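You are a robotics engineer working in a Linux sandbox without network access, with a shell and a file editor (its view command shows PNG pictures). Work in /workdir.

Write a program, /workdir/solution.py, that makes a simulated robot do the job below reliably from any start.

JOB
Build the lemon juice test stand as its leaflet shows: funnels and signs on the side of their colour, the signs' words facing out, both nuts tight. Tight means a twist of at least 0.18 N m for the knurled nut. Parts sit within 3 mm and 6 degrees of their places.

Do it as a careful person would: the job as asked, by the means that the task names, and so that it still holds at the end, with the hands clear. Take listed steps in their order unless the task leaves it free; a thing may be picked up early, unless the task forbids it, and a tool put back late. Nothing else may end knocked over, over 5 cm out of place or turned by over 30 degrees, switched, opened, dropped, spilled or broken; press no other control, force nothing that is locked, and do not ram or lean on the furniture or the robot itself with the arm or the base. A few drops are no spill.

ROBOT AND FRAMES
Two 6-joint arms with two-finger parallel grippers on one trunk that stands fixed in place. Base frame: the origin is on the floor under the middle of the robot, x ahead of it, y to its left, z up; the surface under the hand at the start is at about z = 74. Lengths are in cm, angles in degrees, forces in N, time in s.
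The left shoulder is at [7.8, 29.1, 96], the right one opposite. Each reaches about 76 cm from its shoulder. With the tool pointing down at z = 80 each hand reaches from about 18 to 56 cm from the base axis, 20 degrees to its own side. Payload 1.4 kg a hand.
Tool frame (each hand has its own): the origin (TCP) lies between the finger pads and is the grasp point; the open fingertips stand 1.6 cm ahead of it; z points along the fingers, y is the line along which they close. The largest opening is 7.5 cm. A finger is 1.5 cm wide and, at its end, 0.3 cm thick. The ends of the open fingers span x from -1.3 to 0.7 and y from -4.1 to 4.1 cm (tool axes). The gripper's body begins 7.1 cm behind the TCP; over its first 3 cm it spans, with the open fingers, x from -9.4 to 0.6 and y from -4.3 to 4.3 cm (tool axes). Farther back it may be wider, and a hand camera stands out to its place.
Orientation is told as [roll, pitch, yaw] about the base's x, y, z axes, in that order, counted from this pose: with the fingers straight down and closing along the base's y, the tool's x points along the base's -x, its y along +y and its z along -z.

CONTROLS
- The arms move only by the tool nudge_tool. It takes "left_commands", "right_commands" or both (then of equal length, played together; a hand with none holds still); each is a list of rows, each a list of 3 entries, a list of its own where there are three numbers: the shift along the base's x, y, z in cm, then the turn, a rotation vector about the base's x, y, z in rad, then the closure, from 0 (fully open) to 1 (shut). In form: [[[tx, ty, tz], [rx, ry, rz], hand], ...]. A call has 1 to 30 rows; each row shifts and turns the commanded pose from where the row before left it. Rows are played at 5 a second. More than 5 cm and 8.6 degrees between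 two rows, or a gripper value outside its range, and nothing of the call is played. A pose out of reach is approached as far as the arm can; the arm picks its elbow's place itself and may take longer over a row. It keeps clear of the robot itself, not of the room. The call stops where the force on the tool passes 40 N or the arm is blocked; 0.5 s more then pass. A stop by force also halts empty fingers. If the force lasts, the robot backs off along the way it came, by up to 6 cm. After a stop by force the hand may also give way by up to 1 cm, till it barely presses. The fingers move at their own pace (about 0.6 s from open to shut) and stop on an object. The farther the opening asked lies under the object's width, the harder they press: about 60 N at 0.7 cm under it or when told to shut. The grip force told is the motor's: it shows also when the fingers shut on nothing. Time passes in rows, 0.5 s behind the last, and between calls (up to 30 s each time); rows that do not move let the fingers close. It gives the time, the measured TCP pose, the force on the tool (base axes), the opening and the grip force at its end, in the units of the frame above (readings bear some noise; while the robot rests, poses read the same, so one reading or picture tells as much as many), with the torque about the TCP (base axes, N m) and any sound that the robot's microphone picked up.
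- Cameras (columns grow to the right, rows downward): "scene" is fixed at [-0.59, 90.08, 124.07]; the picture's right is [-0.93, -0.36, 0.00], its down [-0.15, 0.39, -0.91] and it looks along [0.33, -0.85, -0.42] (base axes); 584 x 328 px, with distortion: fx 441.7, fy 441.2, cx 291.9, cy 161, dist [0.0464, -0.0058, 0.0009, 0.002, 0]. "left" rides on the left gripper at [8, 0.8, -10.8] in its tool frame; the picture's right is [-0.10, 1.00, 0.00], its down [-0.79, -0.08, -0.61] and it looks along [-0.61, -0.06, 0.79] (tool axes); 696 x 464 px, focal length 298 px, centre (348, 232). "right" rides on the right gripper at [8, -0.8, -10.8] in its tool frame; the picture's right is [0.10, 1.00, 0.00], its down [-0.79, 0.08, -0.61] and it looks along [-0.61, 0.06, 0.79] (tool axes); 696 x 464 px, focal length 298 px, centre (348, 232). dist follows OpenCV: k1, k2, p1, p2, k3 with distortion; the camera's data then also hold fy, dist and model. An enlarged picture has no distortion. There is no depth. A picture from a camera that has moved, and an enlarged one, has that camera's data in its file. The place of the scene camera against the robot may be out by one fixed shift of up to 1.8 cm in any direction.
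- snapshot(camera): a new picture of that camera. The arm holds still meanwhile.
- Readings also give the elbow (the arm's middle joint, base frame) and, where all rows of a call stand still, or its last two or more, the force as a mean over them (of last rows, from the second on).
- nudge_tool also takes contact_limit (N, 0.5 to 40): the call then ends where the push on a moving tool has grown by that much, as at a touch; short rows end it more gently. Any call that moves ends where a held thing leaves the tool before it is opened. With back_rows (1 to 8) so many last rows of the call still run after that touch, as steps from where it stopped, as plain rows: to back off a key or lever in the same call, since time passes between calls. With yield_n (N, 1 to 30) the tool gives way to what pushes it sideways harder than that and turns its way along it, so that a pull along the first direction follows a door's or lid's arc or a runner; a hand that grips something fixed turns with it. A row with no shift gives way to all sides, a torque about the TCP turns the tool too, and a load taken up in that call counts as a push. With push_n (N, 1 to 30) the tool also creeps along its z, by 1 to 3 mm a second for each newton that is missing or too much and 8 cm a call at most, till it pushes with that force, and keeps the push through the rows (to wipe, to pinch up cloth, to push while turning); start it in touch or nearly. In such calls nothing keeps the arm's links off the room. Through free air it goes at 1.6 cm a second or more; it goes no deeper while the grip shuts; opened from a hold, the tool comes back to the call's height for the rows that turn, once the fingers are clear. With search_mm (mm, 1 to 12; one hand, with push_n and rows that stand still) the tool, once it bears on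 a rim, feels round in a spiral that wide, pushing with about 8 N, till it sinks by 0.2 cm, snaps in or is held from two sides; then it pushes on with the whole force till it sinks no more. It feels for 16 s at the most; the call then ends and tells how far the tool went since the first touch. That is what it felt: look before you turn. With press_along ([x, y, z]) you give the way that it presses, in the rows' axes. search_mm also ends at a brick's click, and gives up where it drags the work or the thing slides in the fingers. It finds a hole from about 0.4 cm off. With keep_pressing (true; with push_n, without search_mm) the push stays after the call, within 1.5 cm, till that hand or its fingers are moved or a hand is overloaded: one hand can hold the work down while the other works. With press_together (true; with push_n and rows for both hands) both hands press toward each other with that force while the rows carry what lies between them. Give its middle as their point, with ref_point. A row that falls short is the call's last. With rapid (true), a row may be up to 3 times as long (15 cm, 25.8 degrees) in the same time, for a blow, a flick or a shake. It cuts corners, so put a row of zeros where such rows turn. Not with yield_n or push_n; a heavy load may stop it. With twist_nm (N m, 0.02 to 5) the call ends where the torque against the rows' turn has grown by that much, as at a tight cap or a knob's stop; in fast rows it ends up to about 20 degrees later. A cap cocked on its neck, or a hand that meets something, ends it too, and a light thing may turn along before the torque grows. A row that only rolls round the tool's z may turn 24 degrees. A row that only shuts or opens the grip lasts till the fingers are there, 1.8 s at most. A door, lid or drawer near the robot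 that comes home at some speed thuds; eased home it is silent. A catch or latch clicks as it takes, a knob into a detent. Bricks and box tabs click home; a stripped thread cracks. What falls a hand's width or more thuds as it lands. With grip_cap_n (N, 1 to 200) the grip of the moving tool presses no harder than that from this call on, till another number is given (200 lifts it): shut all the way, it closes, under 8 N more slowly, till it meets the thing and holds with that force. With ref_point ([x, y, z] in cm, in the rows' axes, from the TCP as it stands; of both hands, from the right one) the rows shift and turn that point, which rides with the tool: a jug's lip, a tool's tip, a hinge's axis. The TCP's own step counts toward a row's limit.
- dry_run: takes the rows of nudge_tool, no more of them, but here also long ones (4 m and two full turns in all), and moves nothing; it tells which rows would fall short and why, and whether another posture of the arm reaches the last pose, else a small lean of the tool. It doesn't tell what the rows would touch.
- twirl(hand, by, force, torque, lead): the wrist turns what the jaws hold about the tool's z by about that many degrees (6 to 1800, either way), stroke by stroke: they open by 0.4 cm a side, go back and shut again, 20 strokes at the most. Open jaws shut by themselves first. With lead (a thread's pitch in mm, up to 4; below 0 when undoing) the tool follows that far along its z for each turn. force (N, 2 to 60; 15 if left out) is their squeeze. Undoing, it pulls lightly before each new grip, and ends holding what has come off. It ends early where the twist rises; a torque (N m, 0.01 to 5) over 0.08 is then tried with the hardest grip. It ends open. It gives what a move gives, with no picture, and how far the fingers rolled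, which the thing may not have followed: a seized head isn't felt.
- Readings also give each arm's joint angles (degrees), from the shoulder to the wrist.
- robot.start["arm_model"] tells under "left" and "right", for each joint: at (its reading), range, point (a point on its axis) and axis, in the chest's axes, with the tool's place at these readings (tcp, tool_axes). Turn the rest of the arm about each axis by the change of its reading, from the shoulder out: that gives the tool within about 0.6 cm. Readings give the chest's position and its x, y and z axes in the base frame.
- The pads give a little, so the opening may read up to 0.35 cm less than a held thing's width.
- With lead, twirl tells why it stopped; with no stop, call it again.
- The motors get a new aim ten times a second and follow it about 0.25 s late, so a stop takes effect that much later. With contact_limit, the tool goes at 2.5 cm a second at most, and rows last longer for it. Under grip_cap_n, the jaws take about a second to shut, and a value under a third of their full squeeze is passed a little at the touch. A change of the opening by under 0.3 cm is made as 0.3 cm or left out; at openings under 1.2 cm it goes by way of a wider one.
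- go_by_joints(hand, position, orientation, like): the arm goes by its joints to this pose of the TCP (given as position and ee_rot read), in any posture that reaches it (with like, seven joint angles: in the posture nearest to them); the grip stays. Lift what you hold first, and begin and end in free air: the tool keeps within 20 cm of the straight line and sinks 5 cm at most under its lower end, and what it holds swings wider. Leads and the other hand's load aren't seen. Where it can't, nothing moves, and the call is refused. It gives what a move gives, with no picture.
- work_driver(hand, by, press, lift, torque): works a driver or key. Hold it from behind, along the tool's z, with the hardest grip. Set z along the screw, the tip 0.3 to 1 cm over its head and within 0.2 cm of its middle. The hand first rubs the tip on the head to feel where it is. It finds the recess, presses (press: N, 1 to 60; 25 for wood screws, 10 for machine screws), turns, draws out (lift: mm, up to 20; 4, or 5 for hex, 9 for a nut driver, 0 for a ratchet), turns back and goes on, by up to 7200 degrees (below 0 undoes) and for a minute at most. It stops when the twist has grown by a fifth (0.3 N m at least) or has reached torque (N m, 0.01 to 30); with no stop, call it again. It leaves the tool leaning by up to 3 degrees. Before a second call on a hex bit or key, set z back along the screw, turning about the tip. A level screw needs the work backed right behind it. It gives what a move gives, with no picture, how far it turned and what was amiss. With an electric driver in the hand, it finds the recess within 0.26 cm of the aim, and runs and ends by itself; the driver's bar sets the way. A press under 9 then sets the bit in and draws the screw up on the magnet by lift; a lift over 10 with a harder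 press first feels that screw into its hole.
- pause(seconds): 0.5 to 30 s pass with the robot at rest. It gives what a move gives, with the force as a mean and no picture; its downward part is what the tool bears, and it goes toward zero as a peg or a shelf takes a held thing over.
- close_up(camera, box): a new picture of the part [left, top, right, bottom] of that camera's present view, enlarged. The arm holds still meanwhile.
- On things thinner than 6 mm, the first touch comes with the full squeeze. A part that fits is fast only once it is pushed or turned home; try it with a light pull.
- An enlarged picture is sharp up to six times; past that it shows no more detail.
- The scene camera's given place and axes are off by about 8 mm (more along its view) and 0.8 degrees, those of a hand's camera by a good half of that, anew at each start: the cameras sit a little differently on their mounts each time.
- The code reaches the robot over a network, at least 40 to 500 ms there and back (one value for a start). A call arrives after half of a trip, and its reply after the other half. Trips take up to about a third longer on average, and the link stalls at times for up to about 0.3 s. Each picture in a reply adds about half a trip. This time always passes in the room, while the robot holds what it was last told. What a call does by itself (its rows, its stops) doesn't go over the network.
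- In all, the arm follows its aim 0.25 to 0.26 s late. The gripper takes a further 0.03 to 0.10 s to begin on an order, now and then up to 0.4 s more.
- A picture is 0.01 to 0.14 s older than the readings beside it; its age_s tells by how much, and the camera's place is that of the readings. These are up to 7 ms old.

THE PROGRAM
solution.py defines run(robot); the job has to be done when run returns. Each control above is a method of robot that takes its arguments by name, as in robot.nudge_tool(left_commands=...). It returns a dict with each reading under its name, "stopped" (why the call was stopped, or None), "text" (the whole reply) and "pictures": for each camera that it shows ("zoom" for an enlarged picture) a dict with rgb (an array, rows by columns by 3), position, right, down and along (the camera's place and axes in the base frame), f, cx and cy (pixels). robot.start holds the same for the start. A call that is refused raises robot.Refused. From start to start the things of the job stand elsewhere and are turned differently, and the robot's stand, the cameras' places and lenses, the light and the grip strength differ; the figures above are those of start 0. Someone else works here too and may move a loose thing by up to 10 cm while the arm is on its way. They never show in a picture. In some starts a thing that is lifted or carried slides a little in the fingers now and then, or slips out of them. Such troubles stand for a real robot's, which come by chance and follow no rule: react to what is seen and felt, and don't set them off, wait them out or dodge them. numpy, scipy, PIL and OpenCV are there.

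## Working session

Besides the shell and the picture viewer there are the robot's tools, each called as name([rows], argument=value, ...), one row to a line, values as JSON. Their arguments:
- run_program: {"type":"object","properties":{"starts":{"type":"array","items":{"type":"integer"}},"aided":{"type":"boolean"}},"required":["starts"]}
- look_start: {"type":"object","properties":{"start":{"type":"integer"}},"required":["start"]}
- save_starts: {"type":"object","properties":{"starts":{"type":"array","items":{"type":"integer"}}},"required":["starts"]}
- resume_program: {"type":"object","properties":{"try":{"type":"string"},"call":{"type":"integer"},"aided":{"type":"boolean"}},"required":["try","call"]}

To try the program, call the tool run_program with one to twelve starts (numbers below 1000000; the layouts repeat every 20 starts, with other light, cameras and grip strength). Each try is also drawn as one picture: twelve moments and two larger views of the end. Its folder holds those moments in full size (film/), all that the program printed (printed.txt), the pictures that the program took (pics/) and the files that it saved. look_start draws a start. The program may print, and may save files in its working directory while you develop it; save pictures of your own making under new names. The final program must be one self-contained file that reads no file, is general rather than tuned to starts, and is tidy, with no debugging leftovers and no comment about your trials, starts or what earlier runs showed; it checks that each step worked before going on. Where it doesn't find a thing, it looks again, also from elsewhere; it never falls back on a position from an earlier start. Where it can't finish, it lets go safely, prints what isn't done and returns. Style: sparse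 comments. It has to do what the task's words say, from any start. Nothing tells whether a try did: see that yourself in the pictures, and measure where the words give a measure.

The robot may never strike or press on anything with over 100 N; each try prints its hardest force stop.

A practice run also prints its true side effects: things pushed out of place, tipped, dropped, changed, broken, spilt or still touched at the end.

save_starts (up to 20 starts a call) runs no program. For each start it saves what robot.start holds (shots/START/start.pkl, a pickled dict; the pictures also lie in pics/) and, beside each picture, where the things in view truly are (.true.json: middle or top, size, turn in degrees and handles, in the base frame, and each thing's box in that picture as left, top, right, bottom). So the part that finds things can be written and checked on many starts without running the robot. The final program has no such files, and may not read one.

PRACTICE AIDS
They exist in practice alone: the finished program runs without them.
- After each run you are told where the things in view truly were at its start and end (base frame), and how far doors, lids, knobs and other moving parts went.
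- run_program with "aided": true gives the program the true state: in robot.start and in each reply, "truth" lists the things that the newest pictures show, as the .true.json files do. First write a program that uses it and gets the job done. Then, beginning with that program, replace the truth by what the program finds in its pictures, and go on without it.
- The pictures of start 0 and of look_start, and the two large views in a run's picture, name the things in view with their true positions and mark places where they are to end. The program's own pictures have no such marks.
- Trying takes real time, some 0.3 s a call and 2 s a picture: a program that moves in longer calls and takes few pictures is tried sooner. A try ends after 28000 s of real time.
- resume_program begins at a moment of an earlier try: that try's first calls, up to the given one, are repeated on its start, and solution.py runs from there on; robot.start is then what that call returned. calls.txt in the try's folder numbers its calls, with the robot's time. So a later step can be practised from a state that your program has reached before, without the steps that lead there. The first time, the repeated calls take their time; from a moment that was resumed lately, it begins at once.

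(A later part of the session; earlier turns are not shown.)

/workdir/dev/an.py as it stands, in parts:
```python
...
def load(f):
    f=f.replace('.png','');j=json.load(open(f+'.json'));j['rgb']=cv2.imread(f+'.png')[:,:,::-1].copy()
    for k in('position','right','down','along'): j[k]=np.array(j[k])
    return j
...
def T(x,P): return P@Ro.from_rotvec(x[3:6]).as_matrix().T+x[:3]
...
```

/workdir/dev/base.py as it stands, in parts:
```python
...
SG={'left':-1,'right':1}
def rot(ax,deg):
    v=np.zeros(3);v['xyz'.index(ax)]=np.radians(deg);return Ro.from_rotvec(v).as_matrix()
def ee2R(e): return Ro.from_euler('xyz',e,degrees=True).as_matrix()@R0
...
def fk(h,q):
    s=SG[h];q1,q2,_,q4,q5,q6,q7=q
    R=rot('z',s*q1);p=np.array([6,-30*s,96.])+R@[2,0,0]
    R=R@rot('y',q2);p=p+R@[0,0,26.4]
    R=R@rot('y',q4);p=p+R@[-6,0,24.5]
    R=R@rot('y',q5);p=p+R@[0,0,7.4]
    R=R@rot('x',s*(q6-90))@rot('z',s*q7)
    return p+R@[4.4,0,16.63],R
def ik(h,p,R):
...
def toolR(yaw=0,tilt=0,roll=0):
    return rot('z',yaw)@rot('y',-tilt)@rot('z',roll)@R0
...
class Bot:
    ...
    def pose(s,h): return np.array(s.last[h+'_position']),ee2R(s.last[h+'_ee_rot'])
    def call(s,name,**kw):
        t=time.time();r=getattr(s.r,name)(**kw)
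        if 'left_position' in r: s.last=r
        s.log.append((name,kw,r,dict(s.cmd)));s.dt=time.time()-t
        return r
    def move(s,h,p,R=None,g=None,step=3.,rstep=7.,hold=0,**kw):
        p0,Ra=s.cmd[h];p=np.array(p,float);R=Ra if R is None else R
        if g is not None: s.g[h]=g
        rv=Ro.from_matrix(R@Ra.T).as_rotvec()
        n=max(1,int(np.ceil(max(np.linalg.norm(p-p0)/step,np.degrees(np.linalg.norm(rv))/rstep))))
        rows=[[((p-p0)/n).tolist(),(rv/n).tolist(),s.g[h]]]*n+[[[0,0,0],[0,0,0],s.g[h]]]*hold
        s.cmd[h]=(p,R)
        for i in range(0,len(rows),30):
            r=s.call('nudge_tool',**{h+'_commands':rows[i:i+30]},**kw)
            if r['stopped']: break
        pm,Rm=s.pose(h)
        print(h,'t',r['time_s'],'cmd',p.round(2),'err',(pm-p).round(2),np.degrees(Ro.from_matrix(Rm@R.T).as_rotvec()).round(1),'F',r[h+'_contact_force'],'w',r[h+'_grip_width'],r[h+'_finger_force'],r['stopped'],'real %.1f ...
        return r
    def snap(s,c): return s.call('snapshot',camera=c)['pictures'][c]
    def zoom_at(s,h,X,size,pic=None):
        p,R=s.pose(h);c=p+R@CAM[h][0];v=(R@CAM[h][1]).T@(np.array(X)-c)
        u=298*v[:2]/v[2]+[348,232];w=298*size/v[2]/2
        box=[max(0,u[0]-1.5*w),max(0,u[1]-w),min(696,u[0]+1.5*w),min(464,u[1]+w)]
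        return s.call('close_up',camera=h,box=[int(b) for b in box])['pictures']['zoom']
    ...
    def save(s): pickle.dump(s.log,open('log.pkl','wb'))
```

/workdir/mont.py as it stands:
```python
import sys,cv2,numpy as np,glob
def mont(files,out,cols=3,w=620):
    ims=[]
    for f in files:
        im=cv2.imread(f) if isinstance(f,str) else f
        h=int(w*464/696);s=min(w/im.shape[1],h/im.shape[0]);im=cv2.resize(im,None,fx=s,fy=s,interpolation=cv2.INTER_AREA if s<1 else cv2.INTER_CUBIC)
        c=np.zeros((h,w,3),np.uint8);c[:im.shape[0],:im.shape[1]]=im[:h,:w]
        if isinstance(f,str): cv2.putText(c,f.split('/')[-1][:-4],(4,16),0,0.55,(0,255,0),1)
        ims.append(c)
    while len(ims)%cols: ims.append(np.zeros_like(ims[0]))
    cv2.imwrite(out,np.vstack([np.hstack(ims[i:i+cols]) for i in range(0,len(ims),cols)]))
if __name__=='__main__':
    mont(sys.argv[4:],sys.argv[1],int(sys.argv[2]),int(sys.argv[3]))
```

```bash
cd /workdir; cat > dev/g3.py <<'E'
from an import *
J=[0,1,3,4,5,6]
def prep(run,h):
    O=[o for o in pickle.load(open(run+'/fit.pkl','rb')) if o['h']==h]
    for o in O:
        q=ik(h,np.array(o['p']),ee2R(o['ee']))
        o['Q']=np.array(o['q']) if q is None or np.abs(q-o['q']).max()>.3 else q
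        Rs=Ro.from_rotvec(o['x'][3:]).as_matrix()
        o['Rcs']=o['cR'].T@Rs;o['pcs']=o['cR'].T@(o['x'][:3]-o['cp'])
        p,R=fk(h,o['Q']);o['mp']=R.T@(o['cp']-p);o['mR']=R.T@o['cR']
    mp=np.mean([o['mp'] for o in O],0);mR=Ro.from_matrix([o['mR'] for o in O]).mean().as_matrix()
    return O,mp,mR
def torques(h,q):
    # gravity torque per joint from rough masses
    def U(q):
        s=SG[h];R=rot('z',s*q[0])@rot('y',q[1]);z=R@[0,0,26.4];u=1.4*z[2]/2
        R=R@rot('y',q[3]);d=R@[-6,0,24.5];u+=1.0*(z+d/2)[2];z=z+d
        R=R@rot('y',q[4]);d=R@[0,0,7.4];u+=.45*(z+d/2)[2];z=z+d
        R=R@rot('x',s*(q[5]-90))@rot('z',s*q[6]);u+=1.0*(z+R@[.5,0,6])[2]
        return u*.0981
    return np.array([(U(q+np.eye(7)[j]*.01)-U(q))/np.radians(.01) for j in J])
if __name__=='__main__':
 for run in sys.argv[1:]:
  for h in SG:
    O,mp,mR=prep(run,h)
    for o in O: o['tq']=torques(h,o['Q']);o['dq']=(ik(h,*o['cmd'])-o['Q'])[J]
    def mk(mode):
      def res(x):
        out=[]
        for o in O:
            q=o['Q'].copy();d=x[:6].copy()
            if 'g' in mode: d+=x[15:21]*o['tq']
            if 'b' in mode: d+=x[21:27]*np.tanh(o['tq']/.05)
            if 'd' in mode: d+=x[27:33]*o['dq']
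            if 's' in mode: d+=x[33:39]*np.radians(q[J]-[0,20,90,60,90,0])
            q[J]+=d
            p,R=fk(h,q);cR=R@mR@Ro.from_rotvec(np.radians(x[9:12])).as_matrix();cp=p+R@(mp+x[6:9])
            ps=cp+cR@o['pcs'];Rs=cR@o['Rcs']
            out.append(np.r_[(ps-o['x0'][:3]-[x[12],x[13],0])*10,np.degrees(Ro.from_matrix(Rs@rot('z',np.degrees(o['x0'][5])+x[14]).T).as_rotvec())*4])
        return np.array(out)
      return res
    print(run,h,'raw',mk('')(np.zeros(39)).mean(0)/[1,1,1,4,4,4],mk('')(np.zeros(39)).std(0)/[1,1,1,4,4,4])
    for mode in('','g','gb','gd','gbds'):
        f=mk(mode)
        r=least_squares(lambda x:np.r_[f(x).ravel(),x[:12]*.3,x[12:14]*30,x[14]*3,x[15:]*.3],np.zeros(39),loss='soft_l1')
        x=r.x;print(' ',mode,'rms mm/deg',f(x).std(0)/[1,1,1,4,4,4],'off',x[:6],'cam',x[6:12])
        for k,c in zip('gbds',(15,21,27,33)):
            if k in mode: print('       ',k,x[c:c+6])
E
time python3 dev/g3.py runs/005_start0 runs/005_start14
```

```text
runs/005_start0 left raw [  0.77 -11.26  12.9   -2.54  -2.16  -0.47] [5.29 3.48 3.76 0.36 0.5  0.17]
   rms mm/deg [1.03 1.15 0.93 0.12 0.23 0.21] off [-0.14 -0.06  0.99  2.22  0.62  0.22] cam [-0.35 -0.61  0.37  0.22  0.17  0.02]
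  g rms mm/deg [0.91 1.3  0.81 0.18 0.17 0.21] off [-0.64  1.34 -0.14  3.07  0.61  0.2 ] cam [-0.35 -0.6   0.72  0.16  0.16  0.03]
        g [-0.    0.06  0.17 -0.86  0.02 -0.88]
  gb rms mm/deg [0.94 1.28 0.82 0.18 0.16 0.2 ] off [-0.63  0.65  0.    3.06  0.59  0.2 ] cam [-0.35 -0.6   0.72  0.15  0.18  0.04]
        g [-0.    0.06  0.2  -0.76  0.51  0.02]
        b [-0.   -0.65 -0.   -0.05 -0.09 -0.12]
  gd rms mm/deg [0.59 0.76 0.65 0.18 0.14 0.15] off [-0.58  1.3  -1.21  3.09  0.61  0.11] cam [-0.33 -0.58  0.66  0.13  0.07  0.07]
        g [ 0.    0.04 -0.04 -0.58  0.45 -0.01]
        d [-0.49 -0.05  0.01 -0.02 -0.09  0.02]
  gbds rms mm/deg [0.6  0.75 0.61 0.18 0.14 0.18] off [-0.18  1.85 -1.17  2.79  0.65  0.19] cam [-0.32 -0.6   0.39  0.15  0.12  0.01]
        g [-0.    0.24 -0.13 -0.84  0.68  0.05]
        b [-0.   -1.85  1.17 -0.08 -0.15  0.69]
        d [-0.46 -0.06  0.   -0.04 -0.09  0.07]
        s [-1.04  1.15  0.26  0.86  0.28 -0.24]
runs/005_start0 right raw [-5.35 16.57  2.53  3.96  0.41 -1.08] [2.91 2.61 4.3  0.33 0.32 0.37]
   rms mm/deg [1.01 0.92 0.95 0.11 0.17 0.18] off [ 0.34  0.16  0.35  1.28  2.58 -1.06] cam [-0.28 -0.72 -0.53  0.67  0.54 -0.69]
  g rms mm/deg [1.05 0.98 0.95 0.14 0.18 0.18] off [ 0.34  1.36 -0.22  1.42  2.58 -1.07] cam [-0.34 -0.73 -0.57  0.72  0.56 -0.67]
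        g [-0.    0.06  0.07 -0.08  0.74  1.07]
  gb rms mm/deg [1.   0.91 0.92 0.13 0.17 0.18] off [ 0.37  0.72  0.07  1.16  2.59 -1.04] cam [-0.34 -0.73 -0.58  0.71  0.54 -0.66]
        g [-0.    0.06  0.14  0.11  0.87  0.  ]
        b [-0.   -0.72 -0.07 -0.34 -0.02  0.1 ]
  gd rms mm/deg [0.63 0.77 0.8  0.12 0.17 0.14] off [ 0.43  1.54 -1.78  1.47  2.67 -0.99] cam [-0.25 -0.73 -0.67  0.68  0.55 -0.58]
        g [-0.    0.03 -0.16 -0.05  0.6   1.91]
        d [-0.35 -0.07 -0.01 -0.01 -0.01 -0.07]
  gbds rms mm/deg [0.57 0.62 0.77 0.11 0.14 0.15] off [ 0.98  0.91 -1.21  1.34  2.69 -1.  ] cam [-0.22 -0.74 -0.81  0.55  0.56 -0.59]
        g [ 0.    0.01 -0.2  -0.15  3.77  0.03]
        b [ 0.   -0.91  1.21 -0.22 -0.1   0.59]
        d [-0.31 -0.07 -0.01 -0.02 -0.01 -0.03]
        s [-0.75 -0.1   0.36  0.58 -1.61 -0.22]
runs/005_start14 left raw [-7.05 -2.41  2.13 -2.45  2.43  0.55] [3.31 1.37 4.13 0.22 0.32 0.4 ]
   rms mm/deg [1.02 0.96 0.66 0.14 0.21 0.16] off [ 0.95 -0.33  0.82 -0.8   2.73 -0.5 ] cam [-0.37 -0.33  0.14  0.14  0.14  0.85]
  g rms mm/deg [0.96 0.98 0.62 0.13 0.22 0.16] off [ 0.98 -0.4   0.82 -0.53  2.76 -0.51] cam [-0.34 -0.31  0.34  0.11  0.11  0.83]
        g [-0.   -0.    0.08 -0.58 -0.39  0.58]
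  gb rms mm/deg [0.97 0.97 0.62 0.13 0.22 0.16] off [ 0.98 -0.2   0.43 -0.54  2.77 -0.51] cam [-0.34 -0.31  0.33  0.11  0.11  0.82]
        g [-0.   -0.    0.08 -0.6   0.67 -0.  ]
        b [ 0.    0.2  -0.43  0.02 -0.15  0.08]
  gd rms mm/deg [0.6  0.62 0.49 0.13 0.21 0.12] off [ 1.   -0.44  0.19 -0.53  2.74 -0.57] cam [-0.26 -0.29  0.29  0.12  0.05  0.85]
        g [-0.   -0.03 -0.02 -0.53  0.06 -0.89]
        d [-0.46 -0.07 -0.04 -0.02 -0.09 -0.08]
  gbds rms mm/deg [0.62 0.49 0.48 0.12 0.2  0.12] off [ 1.5   0.01 -0.57 -0.58  2.76 -0.56] cam [-0.22 -0.28  0.13  0.03  0.05  0.83]
        g [-0.   -0.01 -0.28  0.29  2.14  0.03]
        b [-0.   -0.01  0.57  0.01 -0.1   0.46]
        d [-0.47 -0.07 -0.04 -0.01 -0.1  -0.02]
        s [-0.68 -0.2  -0.26 -0.65 -1.02 -0.26]
runs/005_start14 right raw [ 7.88  7.65  6.68  0.66 -2.21 -0.42] [3.69 4.02 3.98 0.68 0.21 0.36]
   rms mm/deg [0.98 1.02 0.82 0.13 0.19 0.21] off [-1.27 -0.13  1.07  1.09 -1.52 -0.28] cam [-0.28  0.33 -0.16  0.06  0.05 -0.41]
  g rms mm/deg [0.96 1.06 0.85 0.13 0.19 0.2 ] off [-1.47  0.45 -0.4   1.13 -1.56 -0.28] cam [-0.32  0.35 -0.18  0.1   0.04 -0.41]
        g [ 0.    0.03 -0.22  0.15  0.56 -1.77]
  gb rms mm/deg [0.96 0.99 0.84 0.13 0.19 0.2 ] off [-1.47  0.24 -0.15  1.02 -1.55 -0.27] cam [-0.33  0.35 -0.19  0.09  0.03 -0.41]
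        g [ 0.    0.04 -0.2   0.34  0.52 -0.01]
        b [ 0.   -0.24  0.15 -0.16  0.01 -0.25]
  gd rms mm/deg [0.85 0.74 0.86 0.12 0.17 0.16] off [-1.53  0.48 -0.87  1.15 -1.55 -0.23] cam [-0.29  0.35 -0.21  0.09  0.01 -0.38]
        g [ 0.    0.03 -0.3   0.19  0.68 -1.94]
        d [-0.41 -0.05 -0.02 -0.02 -0.07 -0.08]
  gbds rms mm/deg [0.82 0.69 0.86 0.12 0.18 0.17] off [-1.45  0.16 -0.55  1.16 -1.53 -0.21] cam [-0.28  0.36 -0.2   0.07  0.   -0.36]
        g [-0.   -0.01 -0.32  0.43  0.74 -0.02]
        b [-0.   -0.16  0.55 -0.14 -0.   -0.22]
        d [-0.4  -0.04 -0.01 -0.   -0.07 -0.05]
        s [-0.11 -0.16  0.12  0.06 -0.1  -0.05]
real	1m17.642s
user	1m33.893s
sys	0m0.054s
```

```bash
cd /workdir; sed -i "s/^        print(h,'t'/        say(h,'t'/" dev/base.py; cat >> dev/base.py <<'E'
def say(*a): print(*a,file=open('say.txt','a'))
E
cat > dev/e3.py <<'E'
def run(robot):
    b=Bot(robot)
    try:
        b.move('right',[25,-35,100],toolR())
        h='left'
        b.move(h,[46,14,86],toolR(-20,30),hold=2)
        q=ik(h,*b.cmd[h]);out=[]
        for j in (0,1,3,4,5,6):
            st=.08 if j==0 else .2
            for s,n in((1,22),(-1,26),(1,4)):
                for k in range(n):
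                    q=q.copy();q[j]+=s*st
                    r=b.move(h,*fk(h,q))
                    out.append((j,q,b.pose(h),r[h+'_joint angles'],r[h+'_contact_force']))
        pickle.dump(out,open('out.pkl','wb'))
    finally: b.save()
E
cat dev/base.py dev/e3.py > solution.py
```

```text
(no output)
```

run_program(starts=[0])

```text
start 0: the program ran to its end; ended at 294 s after 314 calls; force stops 0; side effects: none; picture: runs/006_start0/film.png
truly, at the start (base frame, cm): marble slab middle [44.0, 4.0, 75.1], turned -101.0 degrees; funnel bridge middle [30.9, 4.5, 74.6], turned -90.0 degrees; square post middle [52.0, 36.6, 81.4], turned -79.0 degrees; test glass middle [27.8, 44.2, 77.8], turned -43.0 degrees; blue sign middle [47.8, 27.7, 77.7], turned -79.0 degrees; blue funnel middle [66.7, -37.2, 76.7], turned -74.0 degrees; pip sieve middle [36.3, -21.1, 75.6], turned 177.0 degrees; reamer cone middle [21.5, 0.7, 76.7], turned 163.0 degrees; square post middle [53.3, 29.5, 81.4], turned -79.0 degrees; test glass middle [27.2, 35.1, 77.8], turned 159.0 degrees; red sign middle [46.1, 36.3, 77.7], turned -79.0 degrees; red funnel middle [53.4, -21.8, 76.7], turned -118.0 degrees; pip sieve middle [30.1, -34.3, 75.6], turned -23.0 degrees; reamer cone middle [40.6, -33.1, 76.7], turned -130.0 degrees; knurled nut middle [35.6, 23.3, 74.8], turned -103.0 degrees; knurled nut middle [23.8, 7.9, 74.8], turned 1.0 degrees
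truly, at the end (base frame, cm): marble slab middle [44.0, 4.0, 75.1], turned -101.0 degrees; funnel bridge middle [30.9, 4.5, 74.6], turned -90.0 degrees; square post middle [52.0, 36.6, 81.4], turned -79.0 degrees; test glass middle [27.8, 44.2, 77.8], turned -43.0 degrees; blue sign middle [47.8, 27.7, 77.7], turned -79.0 degrees; blue funnel middle [66.7, -37.2, 76.7], turned -74.0 degrees; pip sieve middle [36.3, -21.1, 75.6], turned 177.0 degrees; reamer cone middle [21.5, 0.7, 76.7], turned 163.0 degrees; square post middle [53.3, 29.5, 81.4], turned -79.0 degrees; test glass middle [27.2, 35.1, 77.8], turned 159.0 degrees; red sign middle [46.1, 36.3, 77.7], turned -79.0 degrees; red funnel middle [53.4, -21.8, 76.7], turned -118.0 degrees; pip sieve middle [30.1, -34.3, 75.6], turned -23.0 degrees; reamer cone middle [40.6, -33.1, 76.7], turned -130.0 degrees; knurled nut middle [35.6, 23.3, 74.8], turned -103.0 degrees; knurled nut middle [23.8, 7.9, 74.8], turned 1.0 degrees
```

```bash
cd /workdir; cat > plot.py <<'E'
import cv2,numpy as np
def plot(series,W=600,H=300,title=''):
    im=np.full((H,W,3),255,np.uint8);A=np.concatenate([np.asarray(s,float) for s in series]);lo,hi=A.min(0),A.max(0);hi=np.maximum(hi,lo+1e-6)
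    cols=[(255,0,0),(0,0,255),(0,160,0),(0,150,200),(200,0,200),(0,0,0)]
    for s,c in zip(series,cols):
        P=((np.asarray(s,float)-lo)/(hi-lo)*[W-20,-(H-30)]+[10,H-10]).astype(int)
        cv2.polylines(im,[P],False,c,1)
        for p in P: cv2.circle(im,tuple(p),2,c,-1)
    cv2.putText(im,f'{title} x {lo[0]:.2f}..{hi[0]:.2f} y {lo[1]:.2f}..{hi[1]:.2f}',(5,14),0,.5,(0,0,0))
    return im
E
python3 -c "
from dev.an import *
from plot import plot
O=pickle.load(open(sorted(glob.glob('runs/*/out.pkl'))[-1],'rb'))
ims=[]
for j in(0,1,3,4,5,6):
    o=[x for x in O if x[0]==j]
    q0=np.array(o[0][3]);p0=o[0][2][0];Jc=(fk('left',q0+np.eye(7)[j]*.01)[0]-fk('left',q0)[0])/.01
    ims.append(plot([[(x[1][j],q0[j]+(x[2][0]-p0)@Jc/(Jc@Jc)) for x in o],[(x[1][j],x[3][j]) for x in o]],title=str(j)))
cv2.imwrite('v/a.png',np.vstack([np.hstack(ims[:3]),np.hstack(ims[3:])]))
"
```

```text
(no output)
```

View /workdir/v/a.png

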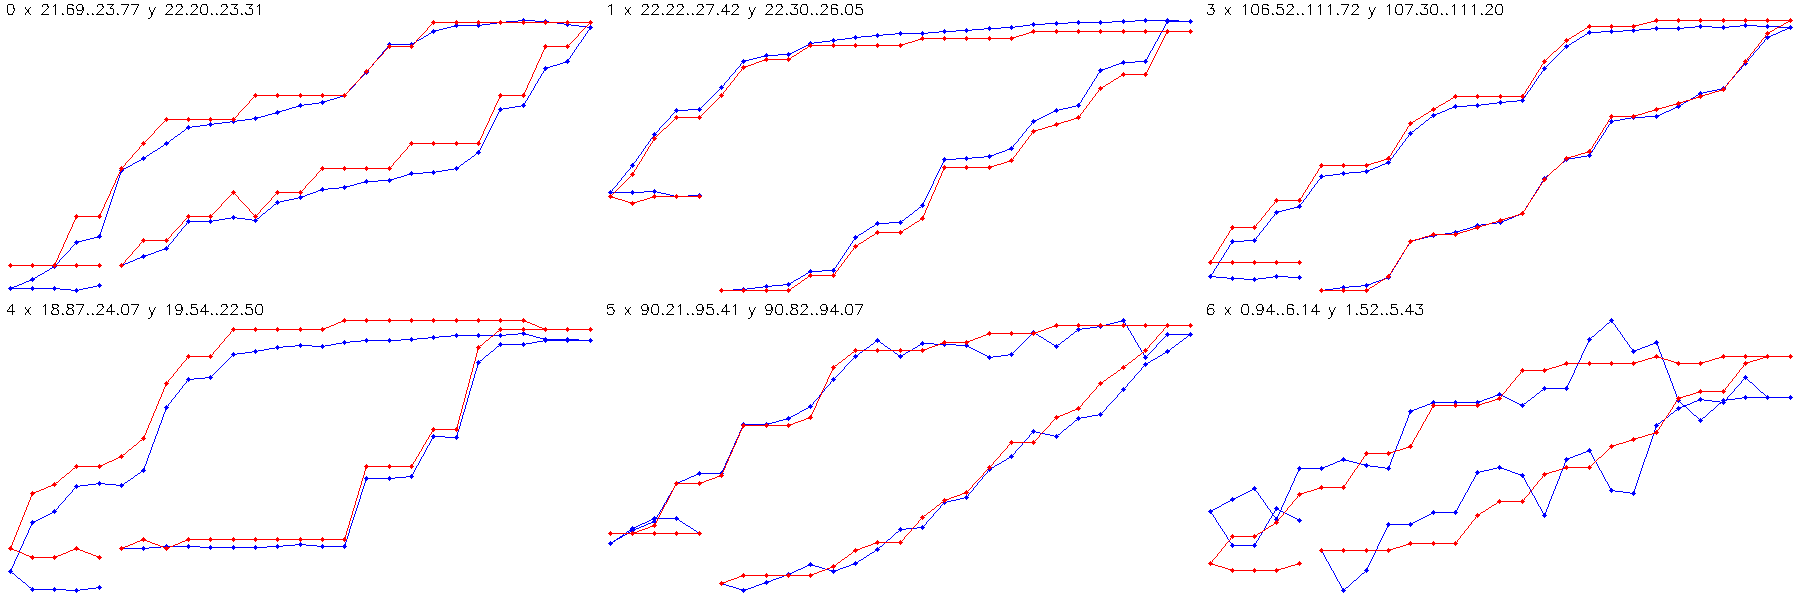

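```bash
cd /workdir; cat >> dev/base.py <<'E'
JJ=[0,1,3,4,5,6]
def jac(h,q):
    p,R=fk(h,q);Jm=[]
    for j in JJ:
        p2,R2=fk(h,q+np.eye(7)[j]*.01);Jm.append(np.r_[(p2-p)/100,Ro.from_matrix(R2@R.T).as_rotvec()]/np.radians(.01))
    return np.array(Jm).T
E
python3 -c "
from dev.an import *
from plot import plot
d=sorted(glob.glob('runs/*/out.pkl'))[-1]
O=pickle.load(open(d,'rb'));L=pickle.load(open(d.replace('out','log'),'rb'))[-len(O):]
ims=[]
for jj,j in enumerate(JJ):
    o=[(x,l[2]) for x,l in zip(O,L) if x[0]==j]
    tq=[(jac('left',x[1]).T@np.r_[r['left_contact_force'],r['left_torque']])[jj] for x,r in o]
    e=np.array([x[1][j]-x[3][j] for x,r in o])
    k=np.polyfit(e,tq,1);print(j,k,np.degrees(k[0]))
    ims.append(plot([list(enumerate(e)),list(enumerate((tq-k[1])/k[0]))]+[list(enumerate([x[1][i]-x[3][i] for x,r in o])) for i in (1,3,4) if i!=j],title=str(j)))
cv2.imwrite('v/a.png',np.vstack([np.hstack(ims[:3]),np.hstack(ims[3:])]))
"
```

```text
0 [-0.64  0.  ] -36.76490637919473
1 [-0.26 -0.04] -15.065986313653873
3 [-1.42 -0.5 ] -81.10564441564175
4 [-0.11 -0.06] -6.298089968739508
5 [-0.04 -0.02] -2.5640791958265945
6 [-0.06  0.  ] -3.543604257104271
```

View /workdir/v/a.png

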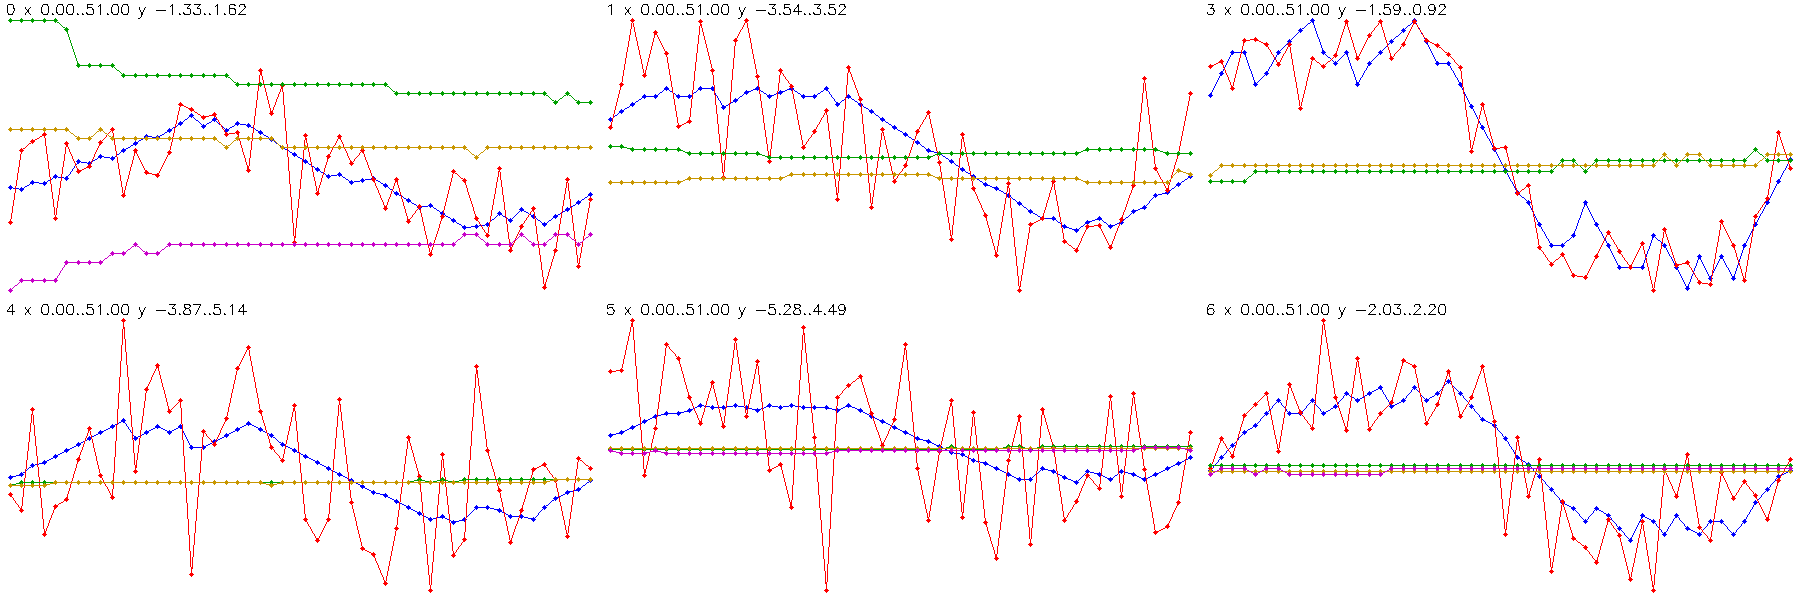

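```bash
cd /workdir; cat >> dev/base.py <<'E'
def playq(b,h,Q,**kw):
    rows=[];p0,Ra=b.cmd[h]
    for q in Q:
        p,R=fk(h,q);rows.append([(p-p0).tolist(),Ro.from_matrix(R@Ra.T).as_rotvec().tolist(),b.g[h]]);p0,Ra=p,R
    b.cmd[h]=(p0,Ra)
    for i in range(0,len(rows),30):
        r=b.call('nudge_tool',**{h+'_commands':rows[i:i+30]},**kw)
        if r['stopped']: break
    return r
def qmeas(b,h):
    q=np.array(b.last[h+'_joint angles'],float);p,R=b.pose(h);p2,R2=fk(h,q);Jm=jac(h,q)
    A=np.vstack([Jm[:3]*100*np.pi/180/.012,Jm[3:]/.04,np.eye(6)/.035])
    y=np.r_[(p-p2)/.012,np.degrees(Ro.from_matrix(R@R2.T).as_rotvec())/.04,np.zeros(6)]
    q[JJ]+=np.linalg.lstsq(A,y,rcond=None)[0];return q
E
cat > dev/e4.py <<'E'
def run(robot):
    np.set_printoptions(precision=2,suppress=True,linewidth=200)
    b=Bot(robot)
    try:
        b.move('right',[25,-35,100],toolR())
        h='left';R=toolR(-20,30);P=np.array([46,14,84.])
        b.move(h,P,R,hold=2)
        say('A/B approach')
        for st in (.5,.2):
          for k in range(10):
            p=P+[max(0,k-3)*.05,0,0]
            b.move(h,p+[0,0,2.5],R,step=1);b.move(h,p,R,step=st)
            say('   q err',(qmeas(b,h)-ik(h,p,R))[JJ])
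        say('C dither')
        rng=np.random.default_rng(0)
        for per,n in((2,14),(4,28),(2,28)):
          for k in range(6):
            p=P+rng.uniform(-.3,.3,3);q=ik(h,p,R);A=np.array([1.,2.2,0,1.8,2.2,1.8,1.8])
            playq(b,h,[q+A*(1-i/n*.8)*(1 if (i//(per//2))%2 else -1) for i in range(n)]+[q])
            say('   dither',per,n,(b.pose(h)[0]-p),(qmeas(b,h)-q)[JJ])
        say('D pulses')
        q=ik(h,P,R)
        for j in JJ:
            for a in np.array([1.2,1.6,2.,2.4])*(.5 if j==0 else 1):
                o=[]
                for s in (1,1,-1,-1):
                    q=qmeas(b,h);playq(b,h,[q,q+np.eye(7)[j]*a*s,q]);o.append((qmeas(b,h)-q)[j])
                say('   pulse',j,a,np.array(o))
    finally: b.save()
E
cat dev/base.py dev/e4.py > solution.py
```

```text
(no output)
```

run_program(starts=[0])

```text
start 0: the program crashed; ended at 83 s after 43 calls; force stops 0; side effects: none; picture: runs/007_start0/film.png
truly, at the start (base frame, cm): marble slab middle [44.0, 4.0, 75.1], turned -101.0 degrees; funnel bridge middle [30.9, 4.5, 74.6], turned -90.0 degrees; square post middle [52.0, 36.6, 81.4], turned -79.0 degrees; test glass middle [27.8, 44.2, 77.8], turned -43.0 degrees; blue sign middle [47.8, 27.7, 77.7], turned -79.0 degrees; blue funnel middle [66.7, -37.2, 76.7], turned -74.0 degrees; pip sieve middle [36.3, -21.1, 75.6], turned 177.0 degrees; reamer cone middle [21.5, 0.7, 76.7], turned 163.0 degrees; square post middle [53.3, 29.5, 81.4], turned -79.0 degrees; test glass middle [27.2, 35.1, 77.8], turned 159.0 degrees; red sign middle [46.1, 36.3, 77.7], turned -79.0 degrees; red funnel middle [53.4, -21.8, 76.7], turned -118.0 degrees; pip sieve middle [30.1, -34.3, 75.6], turned -23.0 degrees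; reamer cone middle [40.6, -33.1, 76.7], turned -130.0 degrees; knurled nut middle [35.6, 23.3, 74.8], turned -103.0 degrees; knurled nut middle [23.8, 7.9, 74.8], turned 1.0 degrees
truly, at the end (base frame, cm): marble slab middle [44.0, 4.0, 75.1], turned -101.0 degrees; funnel bridge middle [30.9, 4.5, 74.6], turned -90.0 degrees; square post middle [52.0, 36.6, 81.4], turned -79.0 degrees; test glass middle [27.8, 44.2, 77.8], turned -43.0 degrees; blue sign middle [47.8, 27.7, 77.7], turned -79.0 degrees; blue funnel middle [66.7, -37.2, 76.7], turned -74.0 degrees; pip sieve middle [36.3, -21.1, 75.6], turned 177.0 degrees; reamer cone middle [21.5, 0.7, 76.7], turned 163.0 degrees; square post middle [53.3, 29.5, 81.4], turned -79.0 degrees; test glass middle [27.2, 35.1, 77.8], turned 159.0 degrees; red sign middle [46.1, 36.3, 77.7], turned -79.0 degrees; red funnel middle [53.4, -21.8, 76.7], turned -118.0 degrees; pip sieve middle [30.1, -34.3, 75.6], turned -23.0 degrees; reamer cone middle [40.6, -33.1, 76.7], turned -130.0 degrees; knurled nut middle [35.6, 23.3, 74.8], turned -103.0 degrees; knurled nut middle [23.8, 7.9, 74.8], turned 1.0 degrees
Traceback (most recent call last):
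  File "solution.py", line 107, in run
    playq(b,h,[q+A*(1-i/n*.8)*(1 if (i//(per//2))%2 else -1) for i in range(n)]+[q])
    ~~~~~^^^^^^^^^^^^^^^^^^^^^^^^^^^^^^^^^^^^^^^^^^^^^^^^^^^^^^^^^^^^^^^^^^^^^^^^^^^
  File "solution.py", line 81, in playq
    r=b.call('nudge_tool',**{h+'_commands':rows[i:i+30]},**kw)
  File "solution.py", line 41, in call
    t=time.time();r=getattr(s.r,name)(**kw)
                    ~~~~~~~~~~~~~~~~~^^^^^^
Refused: row 2 steps farther than a row can; nothing moved
```

```bash
cd /workdir; d=$(ls -d runs/* | tail -1); grep -v "86.5 *\]" $d/say.txt | sed 's/ F \[.*//' | awk '/^left/{printf "%s",$0; next}{print}'
```

```text
right t 2.6 cmd [ 25. -35. 100.] err [ 0.01  0.37 -0.09] [ 0.   0.9 -1.9]
left t 5.4 cmd [46. 14. 84.] err [-0.14 -0.35  1.18] [-1.  -0.2  0.5]A/B approach
left t 8.4 cmd [46. 14. 84.] err [ 0.08 -0.42  1.34] [-0.9 -0.4  0.3]   q err [ 0.28 -1.45 -1.02  1.71 -0.29  0.84]
left t 11.5 cmd [46. 14. 84.] err [ 0.08 -0.45  1.34] [-0.9 -0.4  0.3]   q err [ 0.31 -1.44 -1.03  1.7  -0.29  0.86]
left t 14.5 cmd [46. 14. 84.] err [ 0.09 -0.44  1.21] [-0.9 -0.4  0.3]   q err [ 0.29 -1.28 -1.    1.57 -0.29  0.85]
left t 17.6 cmd [46. 14. 84.] err [ 0.15 -0.39  1.26] [-0.9 -0.4  0.3]   q err [ 0.22 -1.28 -1.11  1.67 -0.29  0.77]
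left t 20.6 cmd [46.05 14.   84.  ] err [ 0.08 -0.4   1.22] [-0.9 -0.3  0.3]   q err [ 0.25 -1.3  -0.99  1.64 -0.3   0.79]
left t 23.6 cmd [46.1 14.  84. ] err [ 0.08 -0.4   1.13] [-0.9 -0.4  0.3]   q err [ 0.26 -1.21 -0.83  1.32 -0.29  0.81]
left t 26.7 cmd [46.15 14.   84.  ] err [-0.11 -0.32  0.86] [-0.6  0.1  0.3]   q err [ 0.27 -0.96 -0.76  1.59 -0.24  0.83]
left t 29.7 cmd [46.2 14.  84. ] err [ 0.09 -0.36  1.06] [-0.7 -0.3  0.3]   q err [ 0.22 -1.05 -0.98  1.51 -0.25  0.77]
left t 32.8 cmd [46.25 14.   84.  ] err [ 0.08 -0.38  1.09] [-0.8 -0.4  0.3]   q err [ 0.27 -1.13 -0.93  1.46 -0.21  0.8 ]
left t 35.8 cmd [46.3 14.  84. ] err [ 0.18 -0.43  1.26] [-0.8 -0.5  0.3]   q err [ 0.27 -1.16 -1.22  1.64 -0.21  0.81]
left t 40.5 cmd [46. 14. 84.] err [ 0.04 -0.24  0.8 ] [-0.6  0.1  0.3]   q err [ 0.11 -0.7  -1.    1.59 -0.25  0.68]
left t 45.1 cmd [46. 14. 84.] err [ 0.06 -0.25  0.78] [-0.6  0.   0.3]   q err [ 0.11 -0.71 -0.9   1.39 -0.24  0.68]
left t 49.7 cmd [46. 14. 84.] err [ 0.15 -0.25  0.91] [-0.6 -0.   0.4]   q err [ 0.09 -0.71 -1.22  1.68 -0.2   0.67]
left t 54.4 cmd [46. 14. 84.] err [ 0.13 -0.26  0.92] [-0.6 -0.1  0.4]   q err [ 0.1  -0.74 -1.17  1.61 -0.2   0.67]
left t 59.0 cmd [46.05 14.   84.  ] err [ 0.18 -0.32  1.05] [-0.6 -0.1  0.3]   q err [ 0.15 -0.81 -1.39  1.85 -0.2   0.67]
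left t 63.7 cmd [46.1 14.  84. ] err [ 0.1  -0.25  0.97] [-0.6 -0.1  0.4]   q err [ 0.12 -0.9  -1.05  1.61 -0.17  0.7 ]
left t 68.3 cmd [46.15 14.   84.  ] err [ 0.19 -0.28  1.13] [-0.7 -0.3  0.4]   q err [ 0.1  -1.   -1.24  1.73 -0.18  0.66]
left t 73.0 cmd [46.2 14.  84. ] err [ 0.12 -0.26  1.13] [-0.6 -0.2  0.4]   q err [ 0.1  -1.07 -1.17  1.82 -0.23  0.67]
left t 77.6 cmd [46.25 14.   84.  ] err [ 0.23 -0.27  1.28] [-0.7 -0.4  0.4]   q err [ 0.08 -1.15 -1.35  1.87 -0.21  0.67]
left t 82.2 cmd [46.3 14.  84. ] err [ 0.28 -0.35  1.39] [-0.8 -0.6  0.4]   q err [ 0.16 -1.24 -1.42  1.82 -0.13  0.71]
C dither
```

```bash
cd /workdir; sed -i 's/for st in (.5,.2):/for st in ():/; s/A=np.array(\[1.,2.2,0,1.8,2.2,1.8,1.8\])/A=np.array([1.,2.4,0,-1.8,-2.4,-1.8,1.8])/' dev/e4.py; cat dev/base.py dev/e4.py > solution.py
```

```text
(no output)
```

run_program(starts=[0])

```text
start 0: the program ran to its end; ended at 233 s after 116 calls; force stops 0; side effects: none; picture: runs/008_start0/film.png
truly, at the start (base frame, cm): marble slab middle [44.0, 4.0, 75.1], turned -101.0 degrees; funnel bridge middle [30.9, 4.5, 74.6], turned -90.0 degrees; square post middle [52.0, 36.6, 81.4], turned -79.0 degrees; test glass middle [27.8, 44.2, 77.8], turned -43.0 degrees; blue sign middle [47.8, 27.7, 77.7], turned -79.0 degrees; blue funnel middle [66.7, -37.2, 76.7], turned -74.0 degrees; pip sieve middle [36.3, -21.1, 75.6], turned 177.0 degrees; reamer cone middle [21.5, 0.7, 76.7], turned 163.0 degrees; square post middle [53.3, 29.5, 81.4], turned -79.0 degrees; test glass middle [27.2, 35.1, 77.8], turned 159.0 degrees; red sign middle [46.1, 36.3, 77.7], turned -79.0 degrees; red funnel middle [53.4, -21.8, 76.7], turned -118.0 degrees; pip sieve middle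 [30.1, -34.3, 75.6], turned -23.0 degrees; reamer cone middle [40.6, -33.1, 76.7], turned -130.0 degrees; knurled nut middle [35.6, 23.3, 74.8], turned -103.0 degrees; knurled nut middle [23.8, 7.9, 74.8], turned 1.0 degrees
truly, at the end (base frame, cm): marble slab middle [44.0, 4.0, 75.1], turned -101.0 degrees; funnel bridge middle [30.9, 4.5, 74.6], turned -90.0 degrees; square post middle [52.0, 36.6, 81.4], turned -79.0 degrees; test glass middle [27.8, 44.2, 77.8], turned -43.0 degrees; blue sign middle [47.8, 27.7, 77.7], turned -79.0 degrees; blue funnel middle [66.7, -37.2, 76.7], turned -74.0 degrees; pip sieve middle [36.3, -21.1, 75.6], turned 177.0 degrees; reamer cone middle [21.5, 0.7, 76.7], turned 163.0 degrees; square post middle [53.3, 29.5, 81.4], turned -79.0 degrees; test glass middle [27.2, 35.1, 77.8], turned 159.0 degrees; red sign middle [46.1, 36.3, 77.7], turned -79.0 degrees; red funnel middle [53.4, -21.8, 76.7], turned -118.0 degrees; pip sieve middle [30.1, -34.3, 75.6], turned -23.0 degrees; reamer cone middle [40.6, -33.1, 76.7], turned -130.0 degrees; knurled nut middle [35.6, 23.3, 74.8], turned -103.0 degrees; knurled nut middle [23.8, 7.9, 74.8], turned 1.0 degrees
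```

```bash
cd /workdir; d=$(ls -d runs/* | tail -1); cat $d/say.txt
```

```text
right t 2.6 cmd [ 25. -35. 100.] err [ 0.05  0.37 -0.08] [ 0.   0.9 -1.8] F [0.5, 1.4, -0.3] w 7.5 0.0 None real 0.6 []
left t 5.4 cmd [46. 14. 84.] err [-0.14 -0.41  1.16] [-0.9 -0.3  0.5] F [0.3, -1.5, 2.2] w 7.5 0.0 None real 0.6 []
A/B approach
C dither
   dither 2 14 [-0.29 -0.02  0.31] [ 0.04 -0.79  0.37  0.51 -0.27  0.26]
   dither 2 14 [-0.49  0.02 -0.61] [ 0.15  0.42  0.59 -0.   -0.13  0.24]
   dither 2 14 [-0.31 -0.03  0.05] [ 0.11 -0.4   0.36  0.34 -0.17  0.13]
   dither 2 14 [-0.39  0.05  0.22] [ 0.08 -0.78  0.51  0.55 -0.1   0.18]
   dither 2 14 [-0.15  0.1  -0.1 ] [-0.16 -0.22  0.58 -0.3  -0.32 -0.15]
   dither 2 14 [-0.21  0.04 -0.43] [-0.    0.59 -0.04  0.27 -0.12  0.02]
   dither 4 28 [-0.39  0.08 -0.48] [ 0.06  0.23  0.71 -0.31 -0.06  0.15]
   dither 4 28 [-0.28 -0.   -0.39] [ 0.1   0.33  0.31 -0.04 -0.07  0.18]
   dither 4 28 [-0.17  0.17 -0.27] [-0.17  0.17  0.25  0.08 -0.16 -0.11]
   dither 4 28 [-0.28  0.21 -0.38] [-0.12  0.26  0.33  0.19 -0.02 -0.14]
   dither 4 28 [-0.2   0.1  -0.28] [-0.05  0.23  0.19  0.14 -0.1  -0.09]
   dither 4 28 [-0.18  0.12 -0.46] [-0.15  0.45  0.32 -0.19 -0.27 -0.14]
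   dither 2 28 [-0.44  0.17 -0.55] [-0.03  0.25  0.77 -0.15 -0.14 -0.05]
   dither 2 28 [-0.28  0.15 -0.18] [-0.12  0.01  0.26  0.33 -0.28 -0.25]
   dither 2 28 [-0.36  0.24 -0.19] [-0.21 -0.31  0.81 -0.05 -0.34 -0.34]
   dither 2 28 [-0.31  0.3  -0.14] [-0.31 -0.48  1.07 -0.42 -0.33 -0.34]
   dither 2 28 [-0.31  0.15 -0.52] [-0.1   0.36  0.6  -0.27 -0.22 -0.14]
   dither 2 28 [-0.37  0.09 -0.18] [ 0.03 -0.24  0.63  0.08 -0.12 -0.05]
D pulses
   pulse 0 0.6 [-0.09  0.04  0.06 -0.03]
   pulse 0 0.8 [-0.05  0.06 -0.02 -0.01]
   pulse 0 1.0 [-0.08 -0.01 -0.09 -0.15]
   pulse 0 1.2 [-0.04  0.06 -0.08 -0.08]
   pulse 1 1.2 [-0.01  0.01 -0.   -0.  ]
   pulse 1 1.6 [ 0.01 -0.   -0.    0.01]
   pulse 1 2.0 [ 0.   -0.01 -0.01  0.01]
   pulse 1 2.4 [ 0.24  0.   -0.   -0.01]
   pulse 3 1.2 [ 0.27  0.17 -0.01  0.  ]
   pulse 3 1.6 [0.93 0.95 0.   0.01]
   pulse 3 2.0 [ 0.86  0.93  0.   -0.01]
   pulse 3 2.4 [ 1.    1.47 -0.   -0.38]
   pulse 4 1.2 [ 0.01  0.01  0.   -0.01]
   pulse 4 1.6 [ 0.   -0.    0.01 -0.13]
   pulse 4 2.0 [ 0.03 -0.01 -0.29 -0.21]
   pulse 4 2.4 [ 0.26  0.11 -0.67 -0.51]
   pulse 5 1.2 [ 0. -0. -0. -0.]
   pulse 5 1.6 [ 0.04 -0.02 -0.02 -0.06]
   pulse 5 2.0 [ 0.06  0.   -0.16 -0.06]
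   pulse 5 2.4 [ 0.11  0.12 -0.3  -0.22]
   pulse 6 1.2 [ 0.01  0.01 -0.14 -0.1 ]
   pulse 6 1.6 [ 0.01 -0.   -0.2  -0.09]
   pulse 6 2.0 [ 0.01  0.21 -0.22 -0.37]
   pulse 6 2.4 [ 0.27  0.25 -0.45 -0.66]
```

```bash
cd /workdir; cat >> dev/base.py <<'E'
OFF={'left':np.array([-0.14,-0.06,0,0.99,2.22,0.62,0.22]),'right':np.array([0.34,0.16,0,0.35,1.28,2.58,-1.06])}
FR=np.array([.35,1.2,0,.9,1.1,1.,.9]);BI={'left':np.array([0,.1,0,-.7,.2,0,0]),'right':np.array([0,0,0,-.1,0,0,0.])}
def tpose(b,h): return fk(h,qmeas(b,h)+OFF[h])
def goto(b,h,p,R=None,g=None,step=2.5,fix=2,**kw):
    if g is not None: b.g[h]=g
    p=np.array(p,float)
    for it in range(fix+1):
        q0=qmeas(b,h);p0,Ra=fk(h,q0+OFF[h]);R=Ra if R is None else R
        if it and np.linalg.norm(p-p0)<.15: break
        rv=Ro.from_matrix(R@Ra.T).as_rotvec()
        n=int(np.ceil(max(np.linalg.norm(p-p0)/step,np.degrees(np.linalg.norm(rv))/step/2.)*1.5))+2
        Q=[];pq=q0;sg=np.zeros(7)
        for t in np.arange(1,n+1)/n:
            t=t*t*(3-2*t);q=ik(h,p0+(p-p0)*t,Ro.from_rotvec(rv*t).as_matrix()@Ra)-OFF[h]
            d=q-pq;m=np.abs(d)>.1;sg[m]=np.sign(d[m]);pq=np.where(m,q,pq)
            Q.append(q+BI[h]+sg*FR*min(1,(len(Q)+1)/2))
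        r=playq(b,h,Q,**kw)
        if r['stopped']: break
    pm,Rm=tpose(b,h)
    say(h,'t',r['time_s'],'to',p.round(2),'err',(pm-p).round(2),np.degrees(Ro.from_matrix(Rm@R.T).as_rotvec()).round(1),'F',r[h+'_contact_force'],'w',r[h+'_grip_width'],r[h+'_finger_force'],r['stopped'],it)
    return r
def grip(b,h,w,**kw):
    b.g[h]=1-w/7.5;r=b.call('nudge_tool',**{h+'_commands':[[[0,0,0],[0,0,0],b.g[h]]]*3},**kw)
    say(h,'grip',r[h+'_grip_width'],r[h+'_finger_force'],r['stopped']);return r
def truth(b,name,near=None):
    T=[t for t in b.r.start['truth'] if t['name']==name]
    return min(T,key=lambda t:0 if near is None else np.linalg.norm(np.array(t['centre'][:2])-near))
E
cat > dev/e5.py <<'E'
def run(robot):
    np.set_printoptions(precision=2,suppress=True,linewidth=200)
    b=Bot(robot)
    def show(h,X,size):
        o='left' if h=='right' else 'right';b.snap(o);b.zoom_at(o,X,size)
    try:
        L,Rr='left','right'
        say(robot.dry_run(left_commands=[[[50,0,0],[0,0,0],0]]))
        goto(b,L,[28,30,98],toolR())
        goto(b,Rr,[30,-22,96],toolR(80,45))
        # sign
        R=toolR(11,35);P=np.array([46.1,36.3,78.6])
        goto(b,L,P-5*R[:,2]+[0,0,2],R);b.snap(L);goto(b,L,P,R);b.snap(L);grip(b,L,0,grip_cap_n=25);b.snap(L)
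        goto(b,L,P+[0,0,5],R,fix=0);b.snap(L);b.zoom_at(L,P+[0,0,4],7)
        S=np.array([32,2,100.]);goto(b,L,[30,20,96],toolR(-20,20));goto(b,L,S,toolR(-45,35));show(L,S-[0,0,1],7);show(L,S+[0,0,5],20)
        goto(b,L,S,toolR(0,35));show(L,S-[0,0,1],7);show(L,S+[0,0,5],20)
        goto(b,L,S,toolR(-90,60));show(L,S-[0,0,1],7);show(L,S+[0,0,5],20)
        goto(b,L,[30,20,96],toolR(-20,20));goto(b,L,P+[0,0,4],R);goto(b,L,P+[0,0,.1],R,step=1);grip(b,L,7.5);goto(b,L,P-5*R[:,2]+[0,0,4],R,fix=0)
        # post
        R=toolR(11,40);P=np.array([52,36.6,84.])
        goto(b,L,P-5*R[:,2],R,g=.5);b.snap(L);goto(b,L,P,R);b.snap(L);grip(b,L,0,grip_cap_n=40);b.snap(L)
        goto(b,L,P+[0,0,8],R,fix=0);b.snap(L)
        S=np.array([34,2,108.]);goto(b,L,[32,20,104],toolR(-20,30));goto(b,L,S,toolR(-45,40));show(L,S-[0,0,9],5);show(L,S+[0,0,-2],20)
        goto(b,L,[32,20,104],toolR(-20,30));goto(b,L,P+[0,0,6],R);goto(b,L,P+[0,0,.1],R,step=1);grip(b,L,4);goto(b,L,P-6*R[:,2]+[0,0,4],R,fix=0)
        goto(b,L,[30,22,96],toolR(-80,45),g=0)
        # cone
        R=toolR(0,30);P=np.array([40.6,-33.1,76.])
        goto(b,Rr,P-7*R[:,2]+[0,0,2],R);b.snap(Rr);goto(b,Rr,P,R);b.snap(Rr);grip(b,Rr,0,grip_cap_n=30);b.snap(Rr)
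        goto(b,Rr,P+[0,0,12],R,fix=0);b.snap(Rr)
        S=np.array([32,0,101.]);goto(b,Rr,[32,-20,100],toolR(30,50));goto(b,Rr,S,toolR(80,85));show(Rr,S,8)
        goto(b,Rr,S+[0,0,3],toolR(80,105));show(Rr,S+[0,0,2],8)
        goto(b,Rr,[32,-20,100],toolR(30,50));goto(b,Rr,P+[0,0,6],R);goto(b,Rr,P,R,step=1);grip(b,Rr,7.5);goto(b,Rr,P+[0,0,16],R)
    finally: b.save()
E
cat dev/base.py dev/e5.py > solution.py
```

```text
(no output)
```

run_program(starts=[0])

```text
start 0: the program ran to its end; ended at 206 s after 116 calls; force stops 0; side effects: none; picture: runs/009_start0/film.png
truly, at the start (base frame, cm): marble slab middle [44.0, 4.0, 75.1], turned -101.0 degrees; funnel bridge middle [30.9, 4.5, 74.6], turned -90.0 degrees; square post middle [52.0, 36.6, 81.4], turned -79.0 degrees; test glass middle [27.8, 44.2, 77.8], turned -43.0 degrees; blue sign middle [47.8, 27.7, 77.7], turned -79.0 degrees; blue funnel middle [66.7, -37.2, 76.7], turned -74.0 degrees; pip sieve middle [36.3, -21.1, 75.6], turned 177.0 degrees; reamer cone middle [21.5, 0.7, 76.7], turned 163.0 degrees; square post middle [53.3, 29.5, 81.4], turned -79.0 degrees; test glass middle [27.2, 35.1, 77.8], turned 159.0 degrees; red sign middle [46.1, 36.3, 77.7], turned -79.0 degrees; red funnel middle [53.4, -21.8, 76.7], turned -118.0 degrees; pip sieve middle [30.1, -34.3, 75.6], turned -23.0 degrees; reamer cone middle [40.6, -33.1, 76.7], turned -130.0 degrees; knurled nut middle [35.6, 23.3, 74.8], turned -103.0 degrees; knurled nut middle [23.8, 7.9, 74.8], turned 1.0 degrees
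truly, at the end (base frame, cm): marble slab middle [44.0, 4.0, 75.1], turned -101.0 degrees; funnel bridge middle [30.9, 4.5, 74.6], turned -90.0 degrees; square post middle [47.1, 36.1, 80.4], turned -78.0 degrees; test glass middle [27.8, 44.2, 77.8], turned -43.0 degrees; blue sign middle [47.9, 27.3, 77.7], turned -78.0 degrees; blue funnel middle [66.7, -37.2, 76.7], turned -74.0 degrees; pip sieve middle [36.3, -21.1, 75.6], turned 177.0 degrees; reamer cone middle [21.5, 0.7, 76.7], turned 163.0 degrees; square post middle [53.4, 29.3, 81.4], turned -78.0 degrees; test glass middle [27.2, 35.1, 77.8], turned 159.0 degrees; red sign middle [45.7, 35.9, 78.2], turned -80.0 degrees; red funnel middle [53.4, -21.8, 76.7], turned -118.0 degrees; pip sieve middle [30.1, -34.3, 75.6], turned -23.0 degrees; reamer cone middle [40.8, -32.4, 76.7], turned -128.0 degrees; knurled nut middle [35.6, 23.3, 74.8], turned -103.0 degrees; knurled nut middle [23.8, 7.9, 74.8], turned 1.0 degrees
```

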